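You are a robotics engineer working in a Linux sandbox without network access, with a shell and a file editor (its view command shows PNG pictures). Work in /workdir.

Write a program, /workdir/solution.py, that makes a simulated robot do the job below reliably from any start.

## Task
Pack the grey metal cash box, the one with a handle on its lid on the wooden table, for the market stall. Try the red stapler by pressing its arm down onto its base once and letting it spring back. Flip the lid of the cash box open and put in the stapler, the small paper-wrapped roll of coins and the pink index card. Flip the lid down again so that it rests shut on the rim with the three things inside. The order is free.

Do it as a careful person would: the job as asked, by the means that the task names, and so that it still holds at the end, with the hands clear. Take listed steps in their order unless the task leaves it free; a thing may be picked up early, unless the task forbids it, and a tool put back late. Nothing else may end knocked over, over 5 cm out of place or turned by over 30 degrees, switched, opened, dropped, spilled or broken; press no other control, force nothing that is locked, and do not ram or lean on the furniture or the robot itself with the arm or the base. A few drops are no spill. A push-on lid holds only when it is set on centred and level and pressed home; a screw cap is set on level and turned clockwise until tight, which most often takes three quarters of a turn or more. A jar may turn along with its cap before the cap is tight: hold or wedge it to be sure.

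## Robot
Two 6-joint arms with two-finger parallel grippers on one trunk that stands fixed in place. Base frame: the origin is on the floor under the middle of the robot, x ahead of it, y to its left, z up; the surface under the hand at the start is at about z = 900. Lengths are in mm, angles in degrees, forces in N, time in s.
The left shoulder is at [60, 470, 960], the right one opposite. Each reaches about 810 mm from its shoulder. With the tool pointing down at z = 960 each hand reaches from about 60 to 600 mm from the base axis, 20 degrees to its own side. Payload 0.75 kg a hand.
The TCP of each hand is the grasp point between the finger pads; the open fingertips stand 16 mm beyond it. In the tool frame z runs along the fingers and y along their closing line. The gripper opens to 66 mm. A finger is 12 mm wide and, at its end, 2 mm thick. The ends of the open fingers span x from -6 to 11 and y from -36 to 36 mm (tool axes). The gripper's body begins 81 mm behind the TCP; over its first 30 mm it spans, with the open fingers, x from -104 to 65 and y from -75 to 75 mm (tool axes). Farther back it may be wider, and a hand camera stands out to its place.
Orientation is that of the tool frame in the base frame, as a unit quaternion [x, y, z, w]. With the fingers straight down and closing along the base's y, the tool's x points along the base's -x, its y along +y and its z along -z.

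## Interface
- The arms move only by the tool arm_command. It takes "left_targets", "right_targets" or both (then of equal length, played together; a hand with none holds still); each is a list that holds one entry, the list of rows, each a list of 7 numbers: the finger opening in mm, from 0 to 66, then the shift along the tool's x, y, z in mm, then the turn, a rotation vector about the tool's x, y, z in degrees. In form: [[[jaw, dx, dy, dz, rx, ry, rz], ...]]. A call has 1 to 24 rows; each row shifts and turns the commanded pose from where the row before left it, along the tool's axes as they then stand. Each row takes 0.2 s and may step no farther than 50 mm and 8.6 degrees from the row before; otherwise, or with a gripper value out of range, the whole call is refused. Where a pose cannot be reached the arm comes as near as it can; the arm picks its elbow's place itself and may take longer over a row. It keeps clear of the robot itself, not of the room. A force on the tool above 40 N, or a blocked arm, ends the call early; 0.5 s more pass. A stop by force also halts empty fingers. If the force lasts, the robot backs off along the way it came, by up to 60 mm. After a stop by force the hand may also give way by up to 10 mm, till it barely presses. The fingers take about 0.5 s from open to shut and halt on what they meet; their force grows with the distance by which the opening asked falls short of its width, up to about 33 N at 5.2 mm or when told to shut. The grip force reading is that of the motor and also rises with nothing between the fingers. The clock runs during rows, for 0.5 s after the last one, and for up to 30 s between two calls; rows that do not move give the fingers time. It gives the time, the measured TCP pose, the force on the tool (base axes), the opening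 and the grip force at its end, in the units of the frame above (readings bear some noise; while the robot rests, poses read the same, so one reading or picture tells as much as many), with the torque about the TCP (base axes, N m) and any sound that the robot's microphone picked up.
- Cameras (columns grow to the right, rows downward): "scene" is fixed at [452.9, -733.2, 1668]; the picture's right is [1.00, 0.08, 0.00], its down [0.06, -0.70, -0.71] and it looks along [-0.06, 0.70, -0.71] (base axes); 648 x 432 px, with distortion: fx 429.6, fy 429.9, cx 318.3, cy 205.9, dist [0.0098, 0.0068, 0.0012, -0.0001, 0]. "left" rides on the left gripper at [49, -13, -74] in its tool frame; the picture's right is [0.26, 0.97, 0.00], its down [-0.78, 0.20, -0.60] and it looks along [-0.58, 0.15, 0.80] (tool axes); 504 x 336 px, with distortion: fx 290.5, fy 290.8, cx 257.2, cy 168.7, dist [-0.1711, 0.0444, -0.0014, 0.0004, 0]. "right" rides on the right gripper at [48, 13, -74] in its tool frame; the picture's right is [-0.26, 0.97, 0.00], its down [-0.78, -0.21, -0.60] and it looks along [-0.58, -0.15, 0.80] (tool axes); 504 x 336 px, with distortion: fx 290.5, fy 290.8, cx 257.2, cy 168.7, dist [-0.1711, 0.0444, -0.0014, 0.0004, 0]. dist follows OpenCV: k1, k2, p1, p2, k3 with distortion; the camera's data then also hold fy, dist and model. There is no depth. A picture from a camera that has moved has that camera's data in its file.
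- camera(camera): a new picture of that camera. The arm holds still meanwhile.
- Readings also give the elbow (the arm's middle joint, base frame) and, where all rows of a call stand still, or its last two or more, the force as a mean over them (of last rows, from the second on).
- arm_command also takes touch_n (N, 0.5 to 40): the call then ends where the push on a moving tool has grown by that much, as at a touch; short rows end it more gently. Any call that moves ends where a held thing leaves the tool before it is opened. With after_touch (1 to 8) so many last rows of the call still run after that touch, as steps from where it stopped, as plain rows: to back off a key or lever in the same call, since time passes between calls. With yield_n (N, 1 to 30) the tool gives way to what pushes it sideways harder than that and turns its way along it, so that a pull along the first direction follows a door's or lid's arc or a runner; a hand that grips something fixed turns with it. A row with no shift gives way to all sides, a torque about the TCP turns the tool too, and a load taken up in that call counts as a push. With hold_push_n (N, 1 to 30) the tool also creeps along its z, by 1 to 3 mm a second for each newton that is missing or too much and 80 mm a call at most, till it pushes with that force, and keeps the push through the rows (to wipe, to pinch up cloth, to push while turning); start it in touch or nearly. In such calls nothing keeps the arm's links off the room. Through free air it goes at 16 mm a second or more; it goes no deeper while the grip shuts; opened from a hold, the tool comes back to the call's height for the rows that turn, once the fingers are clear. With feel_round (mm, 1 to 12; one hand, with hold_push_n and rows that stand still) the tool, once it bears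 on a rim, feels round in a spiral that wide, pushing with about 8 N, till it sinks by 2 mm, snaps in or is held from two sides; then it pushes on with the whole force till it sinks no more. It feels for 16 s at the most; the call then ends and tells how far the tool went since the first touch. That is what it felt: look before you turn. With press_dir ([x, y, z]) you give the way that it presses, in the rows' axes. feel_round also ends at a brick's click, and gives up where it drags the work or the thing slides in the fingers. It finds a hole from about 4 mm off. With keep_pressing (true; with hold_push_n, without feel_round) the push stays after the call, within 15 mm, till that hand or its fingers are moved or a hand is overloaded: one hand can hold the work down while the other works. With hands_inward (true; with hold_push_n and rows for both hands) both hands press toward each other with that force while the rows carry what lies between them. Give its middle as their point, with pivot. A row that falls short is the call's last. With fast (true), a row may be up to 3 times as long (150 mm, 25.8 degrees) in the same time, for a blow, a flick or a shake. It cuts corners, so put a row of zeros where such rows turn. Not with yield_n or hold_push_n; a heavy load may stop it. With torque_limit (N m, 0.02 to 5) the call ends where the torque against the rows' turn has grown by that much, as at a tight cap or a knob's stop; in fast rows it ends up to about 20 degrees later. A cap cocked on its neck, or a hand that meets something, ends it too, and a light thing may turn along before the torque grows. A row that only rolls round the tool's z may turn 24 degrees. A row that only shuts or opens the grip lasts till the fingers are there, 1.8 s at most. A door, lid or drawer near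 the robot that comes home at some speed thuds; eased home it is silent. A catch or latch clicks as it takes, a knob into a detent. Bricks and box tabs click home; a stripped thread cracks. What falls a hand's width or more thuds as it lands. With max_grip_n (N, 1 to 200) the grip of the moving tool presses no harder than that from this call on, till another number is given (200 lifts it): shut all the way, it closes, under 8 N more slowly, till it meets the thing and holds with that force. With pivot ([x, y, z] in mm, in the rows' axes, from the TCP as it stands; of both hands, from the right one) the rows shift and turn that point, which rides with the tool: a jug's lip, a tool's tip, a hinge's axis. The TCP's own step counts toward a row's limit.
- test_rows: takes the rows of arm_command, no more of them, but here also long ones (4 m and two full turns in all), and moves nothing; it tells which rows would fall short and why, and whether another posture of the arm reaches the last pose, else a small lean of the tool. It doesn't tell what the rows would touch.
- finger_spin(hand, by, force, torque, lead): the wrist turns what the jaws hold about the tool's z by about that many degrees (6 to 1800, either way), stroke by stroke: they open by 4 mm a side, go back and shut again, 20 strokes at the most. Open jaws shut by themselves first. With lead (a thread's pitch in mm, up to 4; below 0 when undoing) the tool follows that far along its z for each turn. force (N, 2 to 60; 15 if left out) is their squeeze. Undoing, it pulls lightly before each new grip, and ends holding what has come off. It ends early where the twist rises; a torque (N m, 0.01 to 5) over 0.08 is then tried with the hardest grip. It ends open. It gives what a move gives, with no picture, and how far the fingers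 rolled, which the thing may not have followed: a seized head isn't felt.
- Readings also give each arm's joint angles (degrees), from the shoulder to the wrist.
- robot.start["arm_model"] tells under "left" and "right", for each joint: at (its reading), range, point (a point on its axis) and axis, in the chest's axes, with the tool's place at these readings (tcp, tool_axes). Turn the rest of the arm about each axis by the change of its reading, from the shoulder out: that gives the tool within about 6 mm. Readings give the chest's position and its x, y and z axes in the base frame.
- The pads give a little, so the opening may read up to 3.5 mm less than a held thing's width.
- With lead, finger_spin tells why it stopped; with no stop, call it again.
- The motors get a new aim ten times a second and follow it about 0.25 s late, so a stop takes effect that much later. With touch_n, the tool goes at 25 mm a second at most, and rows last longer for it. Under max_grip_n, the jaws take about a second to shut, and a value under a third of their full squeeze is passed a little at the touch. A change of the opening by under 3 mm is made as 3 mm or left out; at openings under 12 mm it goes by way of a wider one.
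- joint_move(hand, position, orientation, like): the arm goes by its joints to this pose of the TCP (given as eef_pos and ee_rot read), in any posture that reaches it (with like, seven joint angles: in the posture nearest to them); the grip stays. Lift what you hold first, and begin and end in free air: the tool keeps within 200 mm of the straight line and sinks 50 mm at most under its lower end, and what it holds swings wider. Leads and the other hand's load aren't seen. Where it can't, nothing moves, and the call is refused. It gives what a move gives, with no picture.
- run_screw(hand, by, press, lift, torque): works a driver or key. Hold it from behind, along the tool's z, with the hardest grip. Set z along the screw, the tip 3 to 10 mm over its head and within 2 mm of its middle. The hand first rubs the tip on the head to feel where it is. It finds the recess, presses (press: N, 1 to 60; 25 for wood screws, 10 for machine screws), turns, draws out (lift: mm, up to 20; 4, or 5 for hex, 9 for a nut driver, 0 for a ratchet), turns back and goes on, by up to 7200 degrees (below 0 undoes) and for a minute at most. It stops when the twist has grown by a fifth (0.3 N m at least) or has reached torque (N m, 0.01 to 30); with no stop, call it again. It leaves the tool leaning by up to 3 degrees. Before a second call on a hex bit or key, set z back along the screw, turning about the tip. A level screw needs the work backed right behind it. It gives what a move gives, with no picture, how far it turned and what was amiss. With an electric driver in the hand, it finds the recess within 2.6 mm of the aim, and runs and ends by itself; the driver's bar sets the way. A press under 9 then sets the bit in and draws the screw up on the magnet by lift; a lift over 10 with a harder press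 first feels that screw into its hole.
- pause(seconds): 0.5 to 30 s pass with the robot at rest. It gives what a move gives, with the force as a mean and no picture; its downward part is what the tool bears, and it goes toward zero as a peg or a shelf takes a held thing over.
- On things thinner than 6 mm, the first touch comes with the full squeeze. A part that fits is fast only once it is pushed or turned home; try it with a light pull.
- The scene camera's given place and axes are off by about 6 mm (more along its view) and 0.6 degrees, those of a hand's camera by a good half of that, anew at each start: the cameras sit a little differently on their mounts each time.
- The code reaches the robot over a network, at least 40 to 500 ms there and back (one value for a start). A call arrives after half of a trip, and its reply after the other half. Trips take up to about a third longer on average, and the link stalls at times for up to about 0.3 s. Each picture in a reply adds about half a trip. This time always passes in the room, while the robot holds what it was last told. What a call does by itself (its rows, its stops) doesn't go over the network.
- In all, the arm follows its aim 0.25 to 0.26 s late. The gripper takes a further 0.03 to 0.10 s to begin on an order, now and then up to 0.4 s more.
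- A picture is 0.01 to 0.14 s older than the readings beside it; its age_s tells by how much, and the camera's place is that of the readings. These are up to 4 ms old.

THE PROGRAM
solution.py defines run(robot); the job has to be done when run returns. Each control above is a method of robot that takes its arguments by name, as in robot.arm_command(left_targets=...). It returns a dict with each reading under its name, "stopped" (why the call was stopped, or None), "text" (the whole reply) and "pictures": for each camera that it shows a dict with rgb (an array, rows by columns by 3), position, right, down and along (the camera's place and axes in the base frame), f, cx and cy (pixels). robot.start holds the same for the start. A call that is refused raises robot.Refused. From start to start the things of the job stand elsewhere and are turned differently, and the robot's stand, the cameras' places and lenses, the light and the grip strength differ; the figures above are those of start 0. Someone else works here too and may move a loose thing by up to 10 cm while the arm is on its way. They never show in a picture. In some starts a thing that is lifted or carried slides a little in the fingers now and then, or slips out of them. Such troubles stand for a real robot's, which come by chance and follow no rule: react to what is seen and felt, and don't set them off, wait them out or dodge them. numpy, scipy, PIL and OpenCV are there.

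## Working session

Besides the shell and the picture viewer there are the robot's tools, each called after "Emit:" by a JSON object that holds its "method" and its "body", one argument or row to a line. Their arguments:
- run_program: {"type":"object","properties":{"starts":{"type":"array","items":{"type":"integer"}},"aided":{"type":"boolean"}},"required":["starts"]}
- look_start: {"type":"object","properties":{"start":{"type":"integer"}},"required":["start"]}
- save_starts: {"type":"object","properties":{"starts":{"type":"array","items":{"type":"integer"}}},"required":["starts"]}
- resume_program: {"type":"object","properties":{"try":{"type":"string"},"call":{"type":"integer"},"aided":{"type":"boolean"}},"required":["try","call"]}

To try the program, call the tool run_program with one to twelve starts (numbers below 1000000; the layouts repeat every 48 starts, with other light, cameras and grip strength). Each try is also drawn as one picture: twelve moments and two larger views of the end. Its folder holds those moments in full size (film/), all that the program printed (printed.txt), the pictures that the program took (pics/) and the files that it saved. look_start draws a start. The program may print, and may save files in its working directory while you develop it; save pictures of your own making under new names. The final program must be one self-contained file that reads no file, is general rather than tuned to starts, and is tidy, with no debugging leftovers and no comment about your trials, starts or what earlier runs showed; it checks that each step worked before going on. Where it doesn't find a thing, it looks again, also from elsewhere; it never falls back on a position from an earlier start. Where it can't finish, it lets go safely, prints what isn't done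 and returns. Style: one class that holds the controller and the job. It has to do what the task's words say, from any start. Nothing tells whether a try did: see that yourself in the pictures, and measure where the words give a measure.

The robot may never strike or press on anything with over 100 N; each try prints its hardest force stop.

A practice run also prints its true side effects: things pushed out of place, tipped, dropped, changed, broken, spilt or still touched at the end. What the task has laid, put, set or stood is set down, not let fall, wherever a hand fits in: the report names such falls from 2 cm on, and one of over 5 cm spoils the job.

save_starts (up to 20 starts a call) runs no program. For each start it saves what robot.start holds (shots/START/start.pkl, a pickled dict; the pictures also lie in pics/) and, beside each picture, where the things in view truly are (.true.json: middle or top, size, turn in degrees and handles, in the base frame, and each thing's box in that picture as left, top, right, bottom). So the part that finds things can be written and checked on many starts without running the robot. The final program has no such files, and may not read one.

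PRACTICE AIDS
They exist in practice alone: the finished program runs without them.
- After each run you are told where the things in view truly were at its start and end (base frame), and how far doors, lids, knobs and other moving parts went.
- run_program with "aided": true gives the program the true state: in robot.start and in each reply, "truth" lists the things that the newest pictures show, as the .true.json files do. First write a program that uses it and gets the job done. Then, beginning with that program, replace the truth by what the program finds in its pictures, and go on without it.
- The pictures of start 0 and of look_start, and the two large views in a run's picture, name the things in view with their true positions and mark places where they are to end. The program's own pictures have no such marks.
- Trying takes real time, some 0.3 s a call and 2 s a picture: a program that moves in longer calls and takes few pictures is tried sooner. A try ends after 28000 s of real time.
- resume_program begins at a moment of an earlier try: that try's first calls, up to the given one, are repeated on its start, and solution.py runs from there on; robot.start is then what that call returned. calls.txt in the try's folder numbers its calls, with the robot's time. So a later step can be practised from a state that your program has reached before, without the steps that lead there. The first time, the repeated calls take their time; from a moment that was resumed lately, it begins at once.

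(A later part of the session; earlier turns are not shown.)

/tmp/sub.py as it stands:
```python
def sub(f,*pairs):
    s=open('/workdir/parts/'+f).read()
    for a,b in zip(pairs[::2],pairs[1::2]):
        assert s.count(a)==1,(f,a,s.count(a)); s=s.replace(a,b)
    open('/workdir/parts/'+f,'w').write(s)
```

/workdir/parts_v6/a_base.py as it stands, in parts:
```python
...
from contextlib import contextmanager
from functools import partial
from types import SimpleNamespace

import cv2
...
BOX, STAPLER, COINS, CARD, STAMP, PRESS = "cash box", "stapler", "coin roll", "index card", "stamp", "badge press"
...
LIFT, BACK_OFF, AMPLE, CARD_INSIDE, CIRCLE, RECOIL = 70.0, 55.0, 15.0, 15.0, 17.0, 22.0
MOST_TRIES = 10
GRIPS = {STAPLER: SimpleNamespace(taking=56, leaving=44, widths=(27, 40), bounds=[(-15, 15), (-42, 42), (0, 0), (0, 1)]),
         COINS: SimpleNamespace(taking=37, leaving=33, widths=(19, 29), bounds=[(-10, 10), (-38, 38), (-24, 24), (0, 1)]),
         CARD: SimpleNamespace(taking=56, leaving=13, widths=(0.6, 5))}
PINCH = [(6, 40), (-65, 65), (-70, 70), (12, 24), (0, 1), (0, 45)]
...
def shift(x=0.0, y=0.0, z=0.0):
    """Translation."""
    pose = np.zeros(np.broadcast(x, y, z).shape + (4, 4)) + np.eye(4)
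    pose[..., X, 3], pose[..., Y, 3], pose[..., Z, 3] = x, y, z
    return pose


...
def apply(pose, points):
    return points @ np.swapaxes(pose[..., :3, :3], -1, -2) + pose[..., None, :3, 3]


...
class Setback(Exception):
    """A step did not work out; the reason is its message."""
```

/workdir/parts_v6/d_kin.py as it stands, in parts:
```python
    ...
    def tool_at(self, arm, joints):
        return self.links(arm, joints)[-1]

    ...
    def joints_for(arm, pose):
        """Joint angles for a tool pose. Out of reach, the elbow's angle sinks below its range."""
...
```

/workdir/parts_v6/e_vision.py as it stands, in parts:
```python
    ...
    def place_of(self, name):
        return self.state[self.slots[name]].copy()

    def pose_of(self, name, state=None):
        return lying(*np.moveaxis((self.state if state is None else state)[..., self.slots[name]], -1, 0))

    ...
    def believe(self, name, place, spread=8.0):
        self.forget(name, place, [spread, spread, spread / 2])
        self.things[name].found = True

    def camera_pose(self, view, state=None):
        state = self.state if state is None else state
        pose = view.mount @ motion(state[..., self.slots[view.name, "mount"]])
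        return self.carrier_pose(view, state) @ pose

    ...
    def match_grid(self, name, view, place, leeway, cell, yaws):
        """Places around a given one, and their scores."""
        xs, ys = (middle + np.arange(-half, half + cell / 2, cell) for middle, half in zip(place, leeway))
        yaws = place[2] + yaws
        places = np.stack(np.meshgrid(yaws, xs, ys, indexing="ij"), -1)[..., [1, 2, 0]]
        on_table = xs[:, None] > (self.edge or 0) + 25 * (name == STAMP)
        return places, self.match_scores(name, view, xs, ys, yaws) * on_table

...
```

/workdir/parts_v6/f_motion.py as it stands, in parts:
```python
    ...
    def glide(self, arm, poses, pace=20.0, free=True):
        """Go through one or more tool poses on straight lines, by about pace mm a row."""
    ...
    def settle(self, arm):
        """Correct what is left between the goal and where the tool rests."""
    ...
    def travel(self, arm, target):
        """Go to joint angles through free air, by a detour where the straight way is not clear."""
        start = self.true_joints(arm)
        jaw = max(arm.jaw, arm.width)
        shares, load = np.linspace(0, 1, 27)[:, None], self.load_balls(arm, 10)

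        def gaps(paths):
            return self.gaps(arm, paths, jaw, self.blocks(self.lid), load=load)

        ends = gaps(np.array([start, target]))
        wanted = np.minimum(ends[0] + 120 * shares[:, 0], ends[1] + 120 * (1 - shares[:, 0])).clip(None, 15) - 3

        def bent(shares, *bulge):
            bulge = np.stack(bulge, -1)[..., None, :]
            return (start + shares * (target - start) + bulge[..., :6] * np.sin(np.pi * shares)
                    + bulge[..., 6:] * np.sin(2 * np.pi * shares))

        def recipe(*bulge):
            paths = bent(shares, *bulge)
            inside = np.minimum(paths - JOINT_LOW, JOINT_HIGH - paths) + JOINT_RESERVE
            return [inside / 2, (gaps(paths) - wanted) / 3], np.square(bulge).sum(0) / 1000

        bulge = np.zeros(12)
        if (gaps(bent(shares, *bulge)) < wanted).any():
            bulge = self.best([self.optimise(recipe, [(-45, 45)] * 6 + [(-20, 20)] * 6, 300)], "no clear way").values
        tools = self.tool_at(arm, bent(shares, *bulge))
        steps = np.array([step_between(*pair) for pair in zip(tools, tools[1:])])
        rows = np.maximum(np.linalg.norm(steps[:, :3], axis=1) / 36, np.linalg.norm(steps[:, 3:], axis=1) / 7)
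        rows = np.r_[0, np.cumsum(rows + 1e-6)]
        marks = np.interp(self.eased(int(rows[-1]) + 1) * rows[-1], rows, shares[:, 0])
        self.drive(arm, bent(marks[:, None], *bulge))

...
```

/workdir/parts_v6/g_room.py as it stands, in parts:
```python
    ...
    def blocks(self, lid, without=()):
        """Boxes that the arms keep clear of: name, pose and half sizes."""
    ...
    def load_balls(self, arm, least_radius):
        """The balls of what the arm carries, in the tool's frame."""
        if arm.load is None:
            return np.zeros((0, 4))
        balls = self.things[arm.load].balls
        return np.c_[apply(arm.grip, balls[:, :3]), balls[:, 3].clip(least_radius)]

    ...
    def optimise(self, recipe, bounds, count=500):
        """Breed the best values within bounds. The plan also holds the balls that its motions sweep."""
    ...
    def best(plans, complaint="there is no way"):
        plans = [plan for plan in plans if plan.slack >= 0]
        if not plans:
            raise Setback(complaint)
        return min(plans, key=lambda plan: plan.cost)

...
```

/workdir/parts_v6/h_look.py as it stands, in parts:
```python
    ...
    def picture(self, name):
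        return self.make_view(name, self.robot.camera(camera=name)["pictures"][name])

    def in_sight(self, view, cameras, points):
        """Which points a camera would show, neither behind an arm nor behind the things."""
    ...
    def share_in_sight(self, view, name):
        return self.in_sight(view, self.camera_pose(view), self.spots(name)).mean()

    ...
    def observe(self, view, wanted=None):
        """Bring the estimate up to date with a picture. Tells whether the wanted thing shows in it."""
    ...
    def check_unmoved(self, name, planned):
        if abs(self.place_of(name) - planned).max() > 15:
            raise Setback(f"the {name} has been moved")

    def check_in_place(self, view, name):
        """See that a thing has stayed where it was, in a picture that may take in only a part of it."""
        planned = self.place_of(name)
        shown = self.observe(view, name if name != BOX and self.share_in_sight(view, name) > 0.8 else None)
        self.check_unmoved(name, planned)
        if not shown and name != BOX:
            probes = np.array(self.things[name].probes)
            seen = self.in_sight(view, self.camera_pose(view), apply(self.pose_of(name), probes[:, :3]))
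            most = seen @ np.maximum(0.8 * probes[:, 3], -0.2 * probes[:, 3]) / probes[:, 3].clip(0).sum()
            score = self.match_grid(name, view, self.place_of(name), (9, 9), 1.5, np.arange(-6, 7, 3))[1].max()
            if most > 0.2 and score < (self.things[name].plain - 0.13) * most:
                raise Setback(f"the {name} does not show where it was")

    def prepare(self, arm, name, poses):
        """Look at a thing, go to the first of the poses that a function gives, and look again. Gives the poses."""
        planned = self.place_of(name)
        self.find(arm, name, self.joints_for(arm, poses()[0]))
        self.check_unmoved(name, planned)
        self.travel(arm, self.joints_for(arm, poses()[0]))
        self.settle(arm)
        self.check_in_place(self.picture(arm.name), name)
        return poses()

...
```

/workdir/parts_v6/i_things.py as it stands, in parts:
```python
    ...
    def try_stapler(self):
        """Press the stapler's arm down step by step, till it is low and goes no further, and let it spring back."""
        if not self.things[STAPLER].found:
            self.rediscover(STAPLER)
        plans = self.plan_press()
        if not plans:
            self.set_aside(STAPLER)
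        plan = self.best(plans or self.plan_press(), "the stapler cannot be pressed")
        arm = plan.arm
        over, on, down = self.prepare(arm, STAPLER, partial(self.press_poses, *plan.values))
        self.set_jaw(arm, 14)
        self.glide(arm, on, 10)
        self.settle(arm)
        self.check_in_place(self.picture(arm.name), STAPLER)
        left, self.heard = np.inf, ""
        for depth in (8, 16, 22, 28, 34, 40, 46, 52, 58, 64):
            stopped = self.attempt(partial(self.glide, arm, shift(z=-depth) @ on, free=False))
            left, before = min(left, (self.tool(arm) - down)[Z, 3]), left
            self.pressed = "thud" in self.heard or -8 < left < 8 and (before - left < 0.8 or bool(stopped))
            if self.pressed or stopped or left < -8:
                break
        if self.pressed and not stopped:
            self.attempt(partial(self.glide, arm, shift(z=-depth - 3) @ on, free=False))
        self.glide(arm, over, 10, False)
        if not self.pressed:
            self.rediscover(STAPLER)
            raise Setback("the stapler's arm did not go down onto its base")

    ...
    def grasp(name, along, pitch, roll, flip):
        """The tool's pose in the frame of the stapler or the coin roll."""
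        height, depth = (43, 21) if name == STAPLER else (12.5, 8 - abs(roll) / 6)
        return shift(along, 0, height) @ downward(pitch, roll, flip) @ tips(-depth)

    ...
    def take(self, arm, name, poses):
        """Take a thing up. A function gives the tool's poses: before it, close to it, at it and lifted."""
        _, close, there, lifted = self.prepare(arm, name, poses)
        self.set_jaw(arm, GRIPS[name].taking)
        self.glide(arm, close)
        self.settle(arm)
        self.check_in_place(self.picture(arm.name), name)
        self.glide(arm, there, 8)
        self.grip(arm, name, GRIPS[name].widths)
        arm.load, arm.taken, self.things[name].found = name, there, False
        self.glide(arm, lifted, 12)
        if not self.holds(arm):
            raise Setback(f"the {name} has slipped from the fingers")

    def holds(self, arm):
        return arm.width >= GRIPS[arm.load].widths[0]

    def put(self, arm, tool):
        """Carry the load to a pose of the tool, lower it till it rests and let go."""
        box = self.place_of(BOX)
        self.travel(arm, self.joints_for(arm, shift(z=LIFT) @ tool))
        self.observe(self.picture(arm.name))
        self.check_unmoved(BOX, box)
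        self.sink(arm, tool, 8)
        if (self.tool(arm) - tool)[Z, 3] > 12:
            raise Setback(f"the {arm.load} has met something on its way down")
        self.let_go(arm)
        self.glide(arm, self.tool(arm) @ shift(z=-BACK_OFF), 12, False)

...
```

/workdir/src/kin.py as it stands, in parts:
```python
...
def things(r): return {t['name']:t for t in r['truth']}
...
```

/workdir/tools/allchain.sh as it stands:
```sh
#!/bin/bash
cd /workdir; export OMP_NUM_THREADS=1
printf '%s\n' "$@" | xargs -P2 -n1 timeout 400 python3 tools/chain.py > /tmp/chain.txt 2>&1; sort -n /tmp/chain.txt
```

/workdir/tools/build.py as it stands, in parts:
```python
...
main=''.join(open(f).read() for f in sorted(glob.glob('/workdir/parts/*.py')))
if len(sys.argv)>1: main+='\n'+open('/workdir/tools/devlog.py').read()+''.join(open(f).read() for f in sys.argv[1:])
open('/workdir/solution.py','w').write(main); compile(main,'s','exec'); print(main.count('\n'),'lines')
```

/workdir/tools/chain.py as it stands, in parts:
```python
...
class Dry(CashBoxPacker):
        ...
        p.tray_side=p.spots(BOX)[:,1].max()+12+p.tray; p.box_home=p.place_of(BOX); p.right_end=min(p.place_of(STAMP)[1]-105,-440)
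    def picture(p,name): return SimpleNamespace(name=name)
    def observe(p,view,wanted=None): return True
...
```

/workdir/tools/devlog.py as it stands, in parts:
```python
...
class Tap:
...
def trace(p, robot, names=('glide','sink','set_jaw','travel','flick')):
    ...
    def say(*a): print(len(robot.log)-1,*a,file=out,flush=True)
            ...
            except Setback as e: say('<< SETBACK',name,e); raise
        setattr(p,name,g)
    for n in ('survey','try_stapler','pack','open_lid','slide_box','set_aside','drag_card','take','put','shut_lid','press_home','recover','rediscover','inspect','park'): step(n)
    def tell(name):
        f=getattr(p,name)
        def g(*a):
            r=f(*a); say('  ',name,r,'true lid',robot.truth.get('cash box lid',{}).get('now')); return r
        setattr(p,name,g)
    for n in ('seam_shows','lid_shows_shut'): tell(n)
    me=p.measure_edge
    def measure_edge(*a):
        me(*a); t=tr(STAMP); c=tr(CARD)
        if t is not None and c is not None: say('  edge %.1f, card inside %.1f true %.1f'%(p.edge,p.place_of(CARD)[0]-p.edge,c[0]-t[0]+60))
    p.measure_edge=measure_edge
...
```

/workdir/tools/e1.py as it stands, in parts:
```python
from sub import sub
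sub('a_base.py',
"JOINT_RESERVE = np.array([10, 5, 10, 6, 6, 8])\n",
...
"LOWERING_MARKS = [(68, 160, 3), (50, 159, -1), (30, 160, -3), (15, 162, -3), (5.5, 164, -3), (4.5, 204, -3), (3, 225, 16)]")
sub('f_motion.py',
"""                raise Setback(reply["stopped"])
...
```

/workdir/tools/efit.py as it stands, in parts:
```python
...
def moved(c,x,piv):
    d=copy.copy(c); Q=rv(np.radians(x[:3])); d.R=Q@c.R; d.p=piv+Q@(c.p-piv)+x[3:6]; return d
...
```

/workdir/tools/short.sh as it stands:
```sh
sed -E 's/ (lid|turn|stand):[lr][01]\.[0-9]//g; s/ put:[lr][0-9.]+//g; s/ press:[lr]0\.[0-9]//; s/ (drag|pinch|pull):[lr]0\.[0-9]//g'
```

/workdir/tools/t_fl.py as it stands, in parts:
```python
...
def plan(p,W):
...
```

View /workdir/view/v.png

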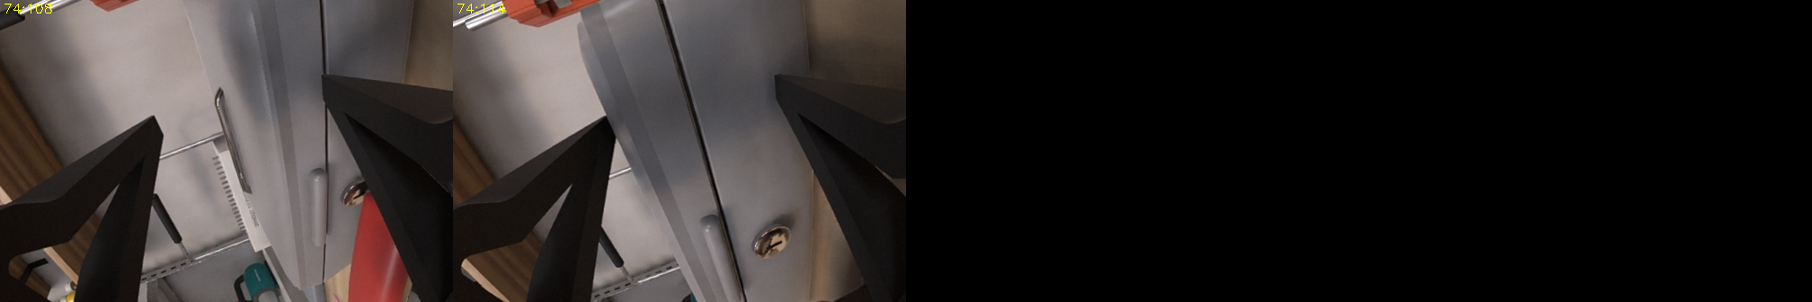

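```bash
cd /workdir/tools && cat > e6.py <<'E'
from sub import sub
sub('a_base.py',"widths=(27, 40), bounds=[(-15, 15),","widths=(27, 40), bounds=[(-10, 10),","widths=(0.6, 5)","widths=(0.25, 5)")
sub('i_things.py',
"""        height, depth = (43, 21) if name == STAPLER else (12.5, 8 - abs(roll) / 6)
        return shift(along, 0, height)""","""        balance, height, depth = (-7, 42, 21) if name == STAPLER else (0, 12.5, 8 - abs(roll) / 6)
        return shift(balance + along, 0, height)""",
"""        self.glide(arm, lifted, 12)
        if not self.holds(arm):
            raise Setback(f"the {name} has slipped from the fingers")
""","""        red = self.picture(arm.name).maps["red"] if name == STAPLER else None
        self.glide(arm, lifted, 12)
        if not self.holds(arm):
            raise Setback(f"the {name} has slipped from the fingers")
        if name == STAPLER and self.overlap(red, self.picture(arm.name).maps["red"]) < 0.65:
            raise Setback("the stapler has swung round in the fingers")

    @staticmethod
    def overlap(first, second):
        return np.minimum(first, second).sum() / (np.maximum(first, second).sum() + 1)
""",
"""        box = self.place_of(BOX)
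        self.travel(arm, self.joints_for(arm, shift(z=LIFT) @ tool))
        self.observe(self.picture(arm.name))
        self.check_unmoved(BOX, box)
""","""        self.travel(arm, self.joints_for(arm, shift(z=LIFT) @ tool))
        self.settle(arm)
        self.check_in_place(arm, BOX)
""",
"self.check_in_place(self.picture(arm.name), STAPLER)","self.check_in_place(arm, STAPLER)",
"self.check_in_place(self.picture(arm.name), name)","self.check_in_place(arm, name)")
s=open('/workdir/parts/h_look.py').read()
a=s.index("    def check_in_place"); b=s.index("    def prepare")
s=s[:a]+'''    def follow_box(self):
        """Notice by the scene camera if the box has been moved. From close up, a hand's camera shows too little of it."""
        place = self.place_of(BOX)
        places, scores = self.match_grid(BOX, self.picture("scene"), place, (120, 120), 3, np.linspace(-42, 42, 29))
        if scores.max() > scores[np.linalg.norm(places - place, axis=-1) < 20].max() + 0.08:
            self.believe(BOX, places[np.unravel_index(scores.argmax(), scores.shape)], 12)

    def check_in_place(self, arm, name):
        """See that a thing has stayed where it was, although the hand's camera may take in only a part of it."""
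        planned, view = self.place_of(name), self.picture(arm.name)
        shown = self.observe(view, name if name != BOX and self.share_in_sight(view, name) > 0.8 else None)
        if name == BOX:
            self.follow_box()
        self.check_unmoved(name, planned)
        if not shown and name != BOX:
            probes = np.array(self.things[name].probes)
            seen = self.in_sight(view, self.camera_pose(view), apply(self.pose_of(name), probes[:, :3]))
            most = seen @ np.maximum(0.8 * probes[:, 3], -0.2 * probes[:, 3]) / probes[:, 3].clip(0).sum()
            score = self.match_grid(name, view, self.place_of(name), (9, 9), 1.5, np.arange(-6, 7, 3))[1].max()
            if most > 0.2 and score < (self.things[name].plain - 0.13) * most:
                raise Setback(f"the {name} does not show where it was")

'''+s[b:]
s=s.replace("self.check_in_place(self.picture(arm.name), name)","self.check_in_place(arm, name)")
open('/workdir/parts/h_look.py','w').write(s)
sub('f_motion.py',
"""        shares, load = np.linspace(0, 1, 27)[:, None], self.load_balls(arm, 10)

        def gaps(paths):
            return self.gaps(arm, paths, jaw, self.blocks(self.lid), load=load)
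""","""        shares = np.linspace(0, 1, 27)[:, None]

        def gaps(paths, load_radius=10):
            return self.gaps(arm, paths, jaw, self.blocks(self.lid), load=self.load_balls(arm, load_radius))

        def risk(paths):
            \"\"\"A load may shift or slip, so it likes more room, and the table under it.\"\"\"
            inside = (self.tool_at(arm, paths) @ arm.grip)[..., X, 3] - self.edge - 30
            return np.square(np.minimum([gaps(paths, 45), inside], 0) / 20).sum(0).mean(-1)
""",
"""            return [inside / 2, (gaps(paths) - wanted) / 3], np.square(bulge).sum(0) / 1000
""","""            dislike = np.square(bulge).sum(0) / 1000 + (risk(paths[:, 2::3]) if arm.load else 0)
            return [inside / 2, (gaps(paths) - wanted) / 3], dislike
""",
"""        if (gaps(bent(shares, *bulge)) < wanted).any():
            bulge = self.best([self.optimise(recipe, [(-45, 45)] * 6 + [(-20, 20)] * 6, 300)], "no clear way").values
""","""        if arm.load or (gaps(bent(shares, *bulge)) < wanted).any():
            plans = (self.optimise(recipe, [(-most, most)] * 6 + [(-most / 2, most / 2)] * 6, 300) for most in (20, 45, 60))
            bulge = self.best(islice((plan for plan in plans if plan.slack >= 0), 1), "there is no clear way").values
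""")
sub('a_base.py',"from functools import partial\n","from functools import partial\nfrom itertools import islice\n")
s=open('devlog.py').read()
s=s.replace("    for n in ('seam_shows','lid_shows_shut'): tell(n)\n","""    for n in ('seam_shows','lid_shows_shut','overlap'): tell(n)
    fb=p.follow_box
    def follow_box():
        mg=p.match_grid; got=[]; p.match_grid=lambda *a:(got.append(mg(*a)),got[0])[1]; place=p.place_of(BOX)
        try: fb()
        finally: del p.match_grid
        P,S=got[0]; d=np.linalg.norm(P-place,axis=-1)
        say('  scenebox near %.2f far %.2f'%(S[d<20].max(),S[d>=20].max()),P[np.unravel_index(S.argmax(),S.shape)]-place,'lid',p.lid)
    p.follow_box=follow_box
""")
open('devlog.py','w').write(s)
E
python3 e6.py; cd ..; python3 tools/build.py exp/full.py; time sh tools/allchain.sh 33 34 35 37 38 40 41 42 45 46 47 24 | sh tools/short.sh
```

```text
2062 lines
                                                                 ~~~~~~~~~~~~~~~~~^^^^^^^^^
                                                                 ~~~~~~~~~~~~~~~~~^^^^^^^^^
                                                                 ~~~~~~~~~~~~~~~~~^^^^^^^^^
                                                                 ~~~~~~~~~~~~~~~~~^^^^^^^^^
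                                                                 ~~~~~~~~~~~~~~~~~^^^^^^^^^
                                                                 ~~~~~~~~~~~~~~~~~^^^^^^^^^
                                                                 ~~~~~~~~~~~~~~~~~^^^^^^^^^
         ~~~~~~^^
         ~~~~~~^^
         ~~~~~~^^
         ~~~~~~^^
         ~~~~~~^^
         ~~~~~~^^
         ~~~~~~^^
         ~~~~~~^^
         ~~~~~~^^
         ~~~~~~^^
         ~~~~~~^^
         ~~~~~~^^
         ~~~~~~^^
         ~~~~~~^^
         ~~~~~~^^
         ~~~~~~^^
         ~~~~~~^^
         ~~~~~~^^
         ~~~~~~^^
         ~~~~~~^^
         ~~~~~~^^
         ~~~~~~^^
         ~~~~~~^^
         ~~~~~~^^
    def set_aside(p,name,*a): p.ev.append('ASIDE(%s)'%name[:4]); super().set_aside(name,*a)
    def set_aside(p,name,*a): p.ev.append('ASIDE(%s)'%name[:4]); super().set_aside(name,*a)
    def set_aside(p,name,*a): p.ev.append('ASIDE(%s)'%name[:4]); super().set_aside(name,*a)
    def set_aside(p,name,*a): p.ev.append('ASIDE(%s)'%name[:4]); super().set_aside(name,*a)
    def set_aside(p,name,*a): p.ev.append('ASIDE(%s)'%name[:4]); super().set_aside(name,*a)
    def set_aside(p,name,*a): p.ev.append('ASIDE(%s)'%name[:4]); super().set_aside(name,*a)
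    def set_aside(p,name,*a): p.ev.append('ASIDE(%s)'%name[:4]); super().set_aside(name,*a)
    try: action()
    try: action()
    try: action()
    try: action()
    try: action()
    try: action()
    try: action()
    try: action()
    try: action()
    try: action()
    try: action()
    try: action()
    try: p.work()
    try: p.work()
    try: p.work()
    try: p.work()
    try: p.work()
    try: p.work()
    try: p.work()
    try: p.work()
    try: p.work()
    try: p.work()
    try: p.work()
    try: p.work()
  File "/workdir/tools/chain.py", line 36, in attempt
  File "/workdir/tools/chain.py", line 36, in attempt
  File "/workdir/tools/chain.py", line 36, in attempt
  File "/workdir/tools/chain.py", line 36, in attempt
  File "/workdir/tools/chain.py", line 36, in attempt
  File "/workdir/tools/chain.py", line 36, in attempt
  File "/workdir/tools/chain.py", line 36, in attempt
  File "/workdir/tools/chain.py", line 36, in attempt
  File "/workdir/tools/chain.py", line 36, in attempt
  File "/workdir/tools/chain.py", line 36, in attempt
  File "/workdir/tools/chain.py", line 36, in attempt
  File "/workdir/tools/chain.py", line 36, in attempt
  File "/workdir/tools/chain.py", line 41, in set_aside
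  File "/workdir/tools/chain.py", line 41, in set_aside
  File "/workdir/tools/chain.py", line 41, in set_aside
  File "/workdir/tools/chain.py", line 41, in set_aside
  File "/workdir/tools/chain.py", line 41, in set_aside
  File "/workdir/tools/chain.py", line 41, in set_aside
  File "/workdir/tools/chain.py", line 41, in set_aside
  File "/workdir/tools/chain.py", line 49, in <module>
  File "/workdir/tools/chain.py", line 49, in <module>
  File "/workdir/tools/chain.py", line 49, in <module>
  File "/workdir/tools/chain.py", line 49, in <module>
  File "/workdir/tools/chain.py", line 49, in <module>
  File "/workdir/tools/chain.py", line 49, in <module>
  File "/workdir/tools/chain.py", line 49, in <module>
  File "/workdir/tools/chain.py", line 49, in <module>
  File "/workdir/tools/chain.py", line 49, in <module>
  File "/workdir/tools/chain.py", line 49, in <module>
  File "/workdir/tools/chain.py", line 49, in <module>
  File "/workdir/tools/chain.py", line 49, in <module>
  File "<string>", line 1418, in take
  File "<string>", line 1418, in take
  File "<string>", line 1418, in take
  File "<string>", line 1418, in take
  File "<string>", line 1418, in take
  File "<string>", line 1418, in take
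  File "<string>", line 1418, in take
  File "<string>", line 1418, in take
  File "<string>", line 1418, in take
  File "<string>", line 1418, in take
  File "<string>", line 1418, in take
  File "<string>", line 1418, in take
  File "<string>", line 1457, in move_thing
  File "<string>", line 1457, in move_thing
  File "<string>", line 1457, in move_thing
  File "<string>", line 1457, in move_thing
  File "<string>", line 1457, in move_thing
  File "<string>", line 1457, in move_thing
  File "<string>", line 1457, in move_thing
  File "<string>", line 1457, in move_thing
  File "<string>", line 1457, in move_thing
  File "<string>", line 1457, in move_thing
  File "<string>", line 1457, in move_thing
  File "<string>", line 1457, in move_thing
  File "<string>", line 1477, in set_aside
  File "<string>", line 1477, in set_aside
  File "<string>", line 1479, in set_aside
  File "<string>", line 1479, in set_aside
  File "<string>", line 1479, in set_aside
  File "<string>", line 1479, in set_aside
  File "<string>", line 1479, in set_aside
  File "<string>", line 1483, in restage
  File "<string>", line 1483, in restage
  File "<string>", line 1483, in restage
  File "<string>", line 1483, in restage
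  File "<string>", line 1483, in restage
  File "<string>", line 1483, in restage
  File "<string>", line 1483, in restage
  File "<string>", line 1518, in pack_thing
  File "<string>", line 1518, in pack_thing
  File "<string>", line 1518, in pack_thing
  File "<string>", line 1518, in pack_thing
  File "<string>", line 1518, in pack_thing
  File "<string>", line 1770, in make_room
  File "<string>", line 1770, in make_room
  File "<string>", line 1770, in make_room
  File "<string>", line 1770, in make_room
  File "<string>", line 1770, in make_room
  File "<string>", line 1770, in make_room
  File "<string>", line 1770, in make_room
  File "<string>", line 1791, in open_lid
  File "<string>", line 1791, in open_lid
  File "<string>", line 1791, in open_lid
  File "<string>", line 1791, in open_lid
  File "<string>", line 1791, in open_lid
  File "<string>", line 1791, in open_lid
  File "<string>", line 1791, in open_lid
  File "<string>", line 1896, in pack
  File "<string>", line 1896, in pack
  File "<string>", line 1896, in pack
  File "<string>", line 1896, in pack
  File "<string>", line 1896, in pack
  File "<string>", line 1953, in work
  File "<string>", line 1953, in work
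  File "<string>", line 1953, in work
  File "<string>", line 1953, in work
  File "<string>", line 1953, in work
  File "<string>", line 1953, in work
  File "<string>", line 1953, in work
  File "<string>", line 1953, in work
  File "<string>", line 1953, in work
  File "<string>", line 1953, in work
  File "<string>", line 1953, in work
  File "<string>", line 1953, in work
AttributeError: 'types.SimpleNamespace' object has no attribute 'maps'
AttributeError: 'types.SimpleNamespace' object has no attribute 'maps'
AttributeError: 'types.SimpleNamespace' object has no attribute 'maps'
AttributeError: 'types.SimpleNamespace' object has no attribute 'maps'
AttributeError: 'types.SimpleNamespace' object has no attribute 'maps'
AttributeError: 'types.SimpleNamespace' object has no attribute 'maps'
AttributeError: 'types.SimpleNamespace' object has no attribute 'maps'
AttributeError: 'types.SimpleNamespace' object has no attribute 'maps'
AttributeError: 'types.SimpleNamespace' object has no attribute 'maps'
AttributeError: 'types.SimpleNamespace' object has no attribute 'maps'
AttributeError: 'types.SimpleNamespace' object has no attribute 'maps'
AttributeError: 'types.SimpleNamespace' object has no attribute 'maps'
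Traceback (most recent call last):
Traceback (most recent call last):
Traceback (most recent call last):
Traceback (most recent call last):
Traceback (most recent call last):
Traceback (most recent call last):
Traceback (most recent call last):
Traceback (most recent call last):
Traceback (most recent call last):
Traceback (most recent call last):
Traceback (most recent call last):
Traceback (most recent call last):
real	1m25.910s
user	2m44.228s
sys	0m3.118s
```

```bash
cd /workdir && sed -i 's/return SimpleNamespace(name=name)/return SimpleNamespace(name=name,maps={"red":np.ones(999)})/' tools/chain.py && sed -i 's#sort -n /tmp/chain.txt#grep -E "^[0-9]|Error" /tmp/chain.txt | sort -n | uniq#' tools/allchain.sh; time sh tools/allchain.sh 33 34 35 37 38 40 41 42 45 46 47 24 | sh tools/short.sh
```

```text
24 36s ASIDE(stap) stage:l1.4 <<there is no other place for the stapler.>> ASIDE(stap) stage:l4.4 stand:l3.7 pack:r0.7 pack:l3.4
33 22s pack:r1.2 pack:r0.8
34 21s pack:r0.7 pack:r0.4
35 24s ASIDE(stap) stage:l0.9 pack:r0.4 pack:r0.4
37 33s ASIDE(stap) stage:r0.9 ASIDE(coin) stage:r0.0 MOVE(-52,-8,-70) pack:r0.2 pack:r0.1 MOVE(58,0,65)
38 26s ASIDE(stap) stage:l0.3 pack:r0.8 pack:r0.3
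40 21s stand:l2.6 pack:r0.2 pack:l2.5
41 40s ASIDE(stap) stage:l0.0 stage:r0.7 ASIDE(coin) stage:r0.1 MOVE(-47,8,-68) pack:r0.1 pack:r0.1 MOVE(57,-21,73)
42 29s ASIDE(stap) stage:l0.2 ASIDE(coin) stage:r1.3 pack:r3.6 pack:l0.5
45 29s ASIDE(stap) stage:l0.3 MOVE(-55,-18,-15) pack:r0.4 pack:r0.3 MOVE(49,5,17)
46 29s ASIDE(coin) stage:r0.1 MOVE(-94,-29,50) pack:r0.1 pack:l1.0 MOVE(73,37,-50)
47 22s MOVE(-28,-30,53) pack:r0.0 pack:r0.1 MOVE(29,45,-50)
real	3m0.683s
user	5m31.878s
sys	0m6.201s
```

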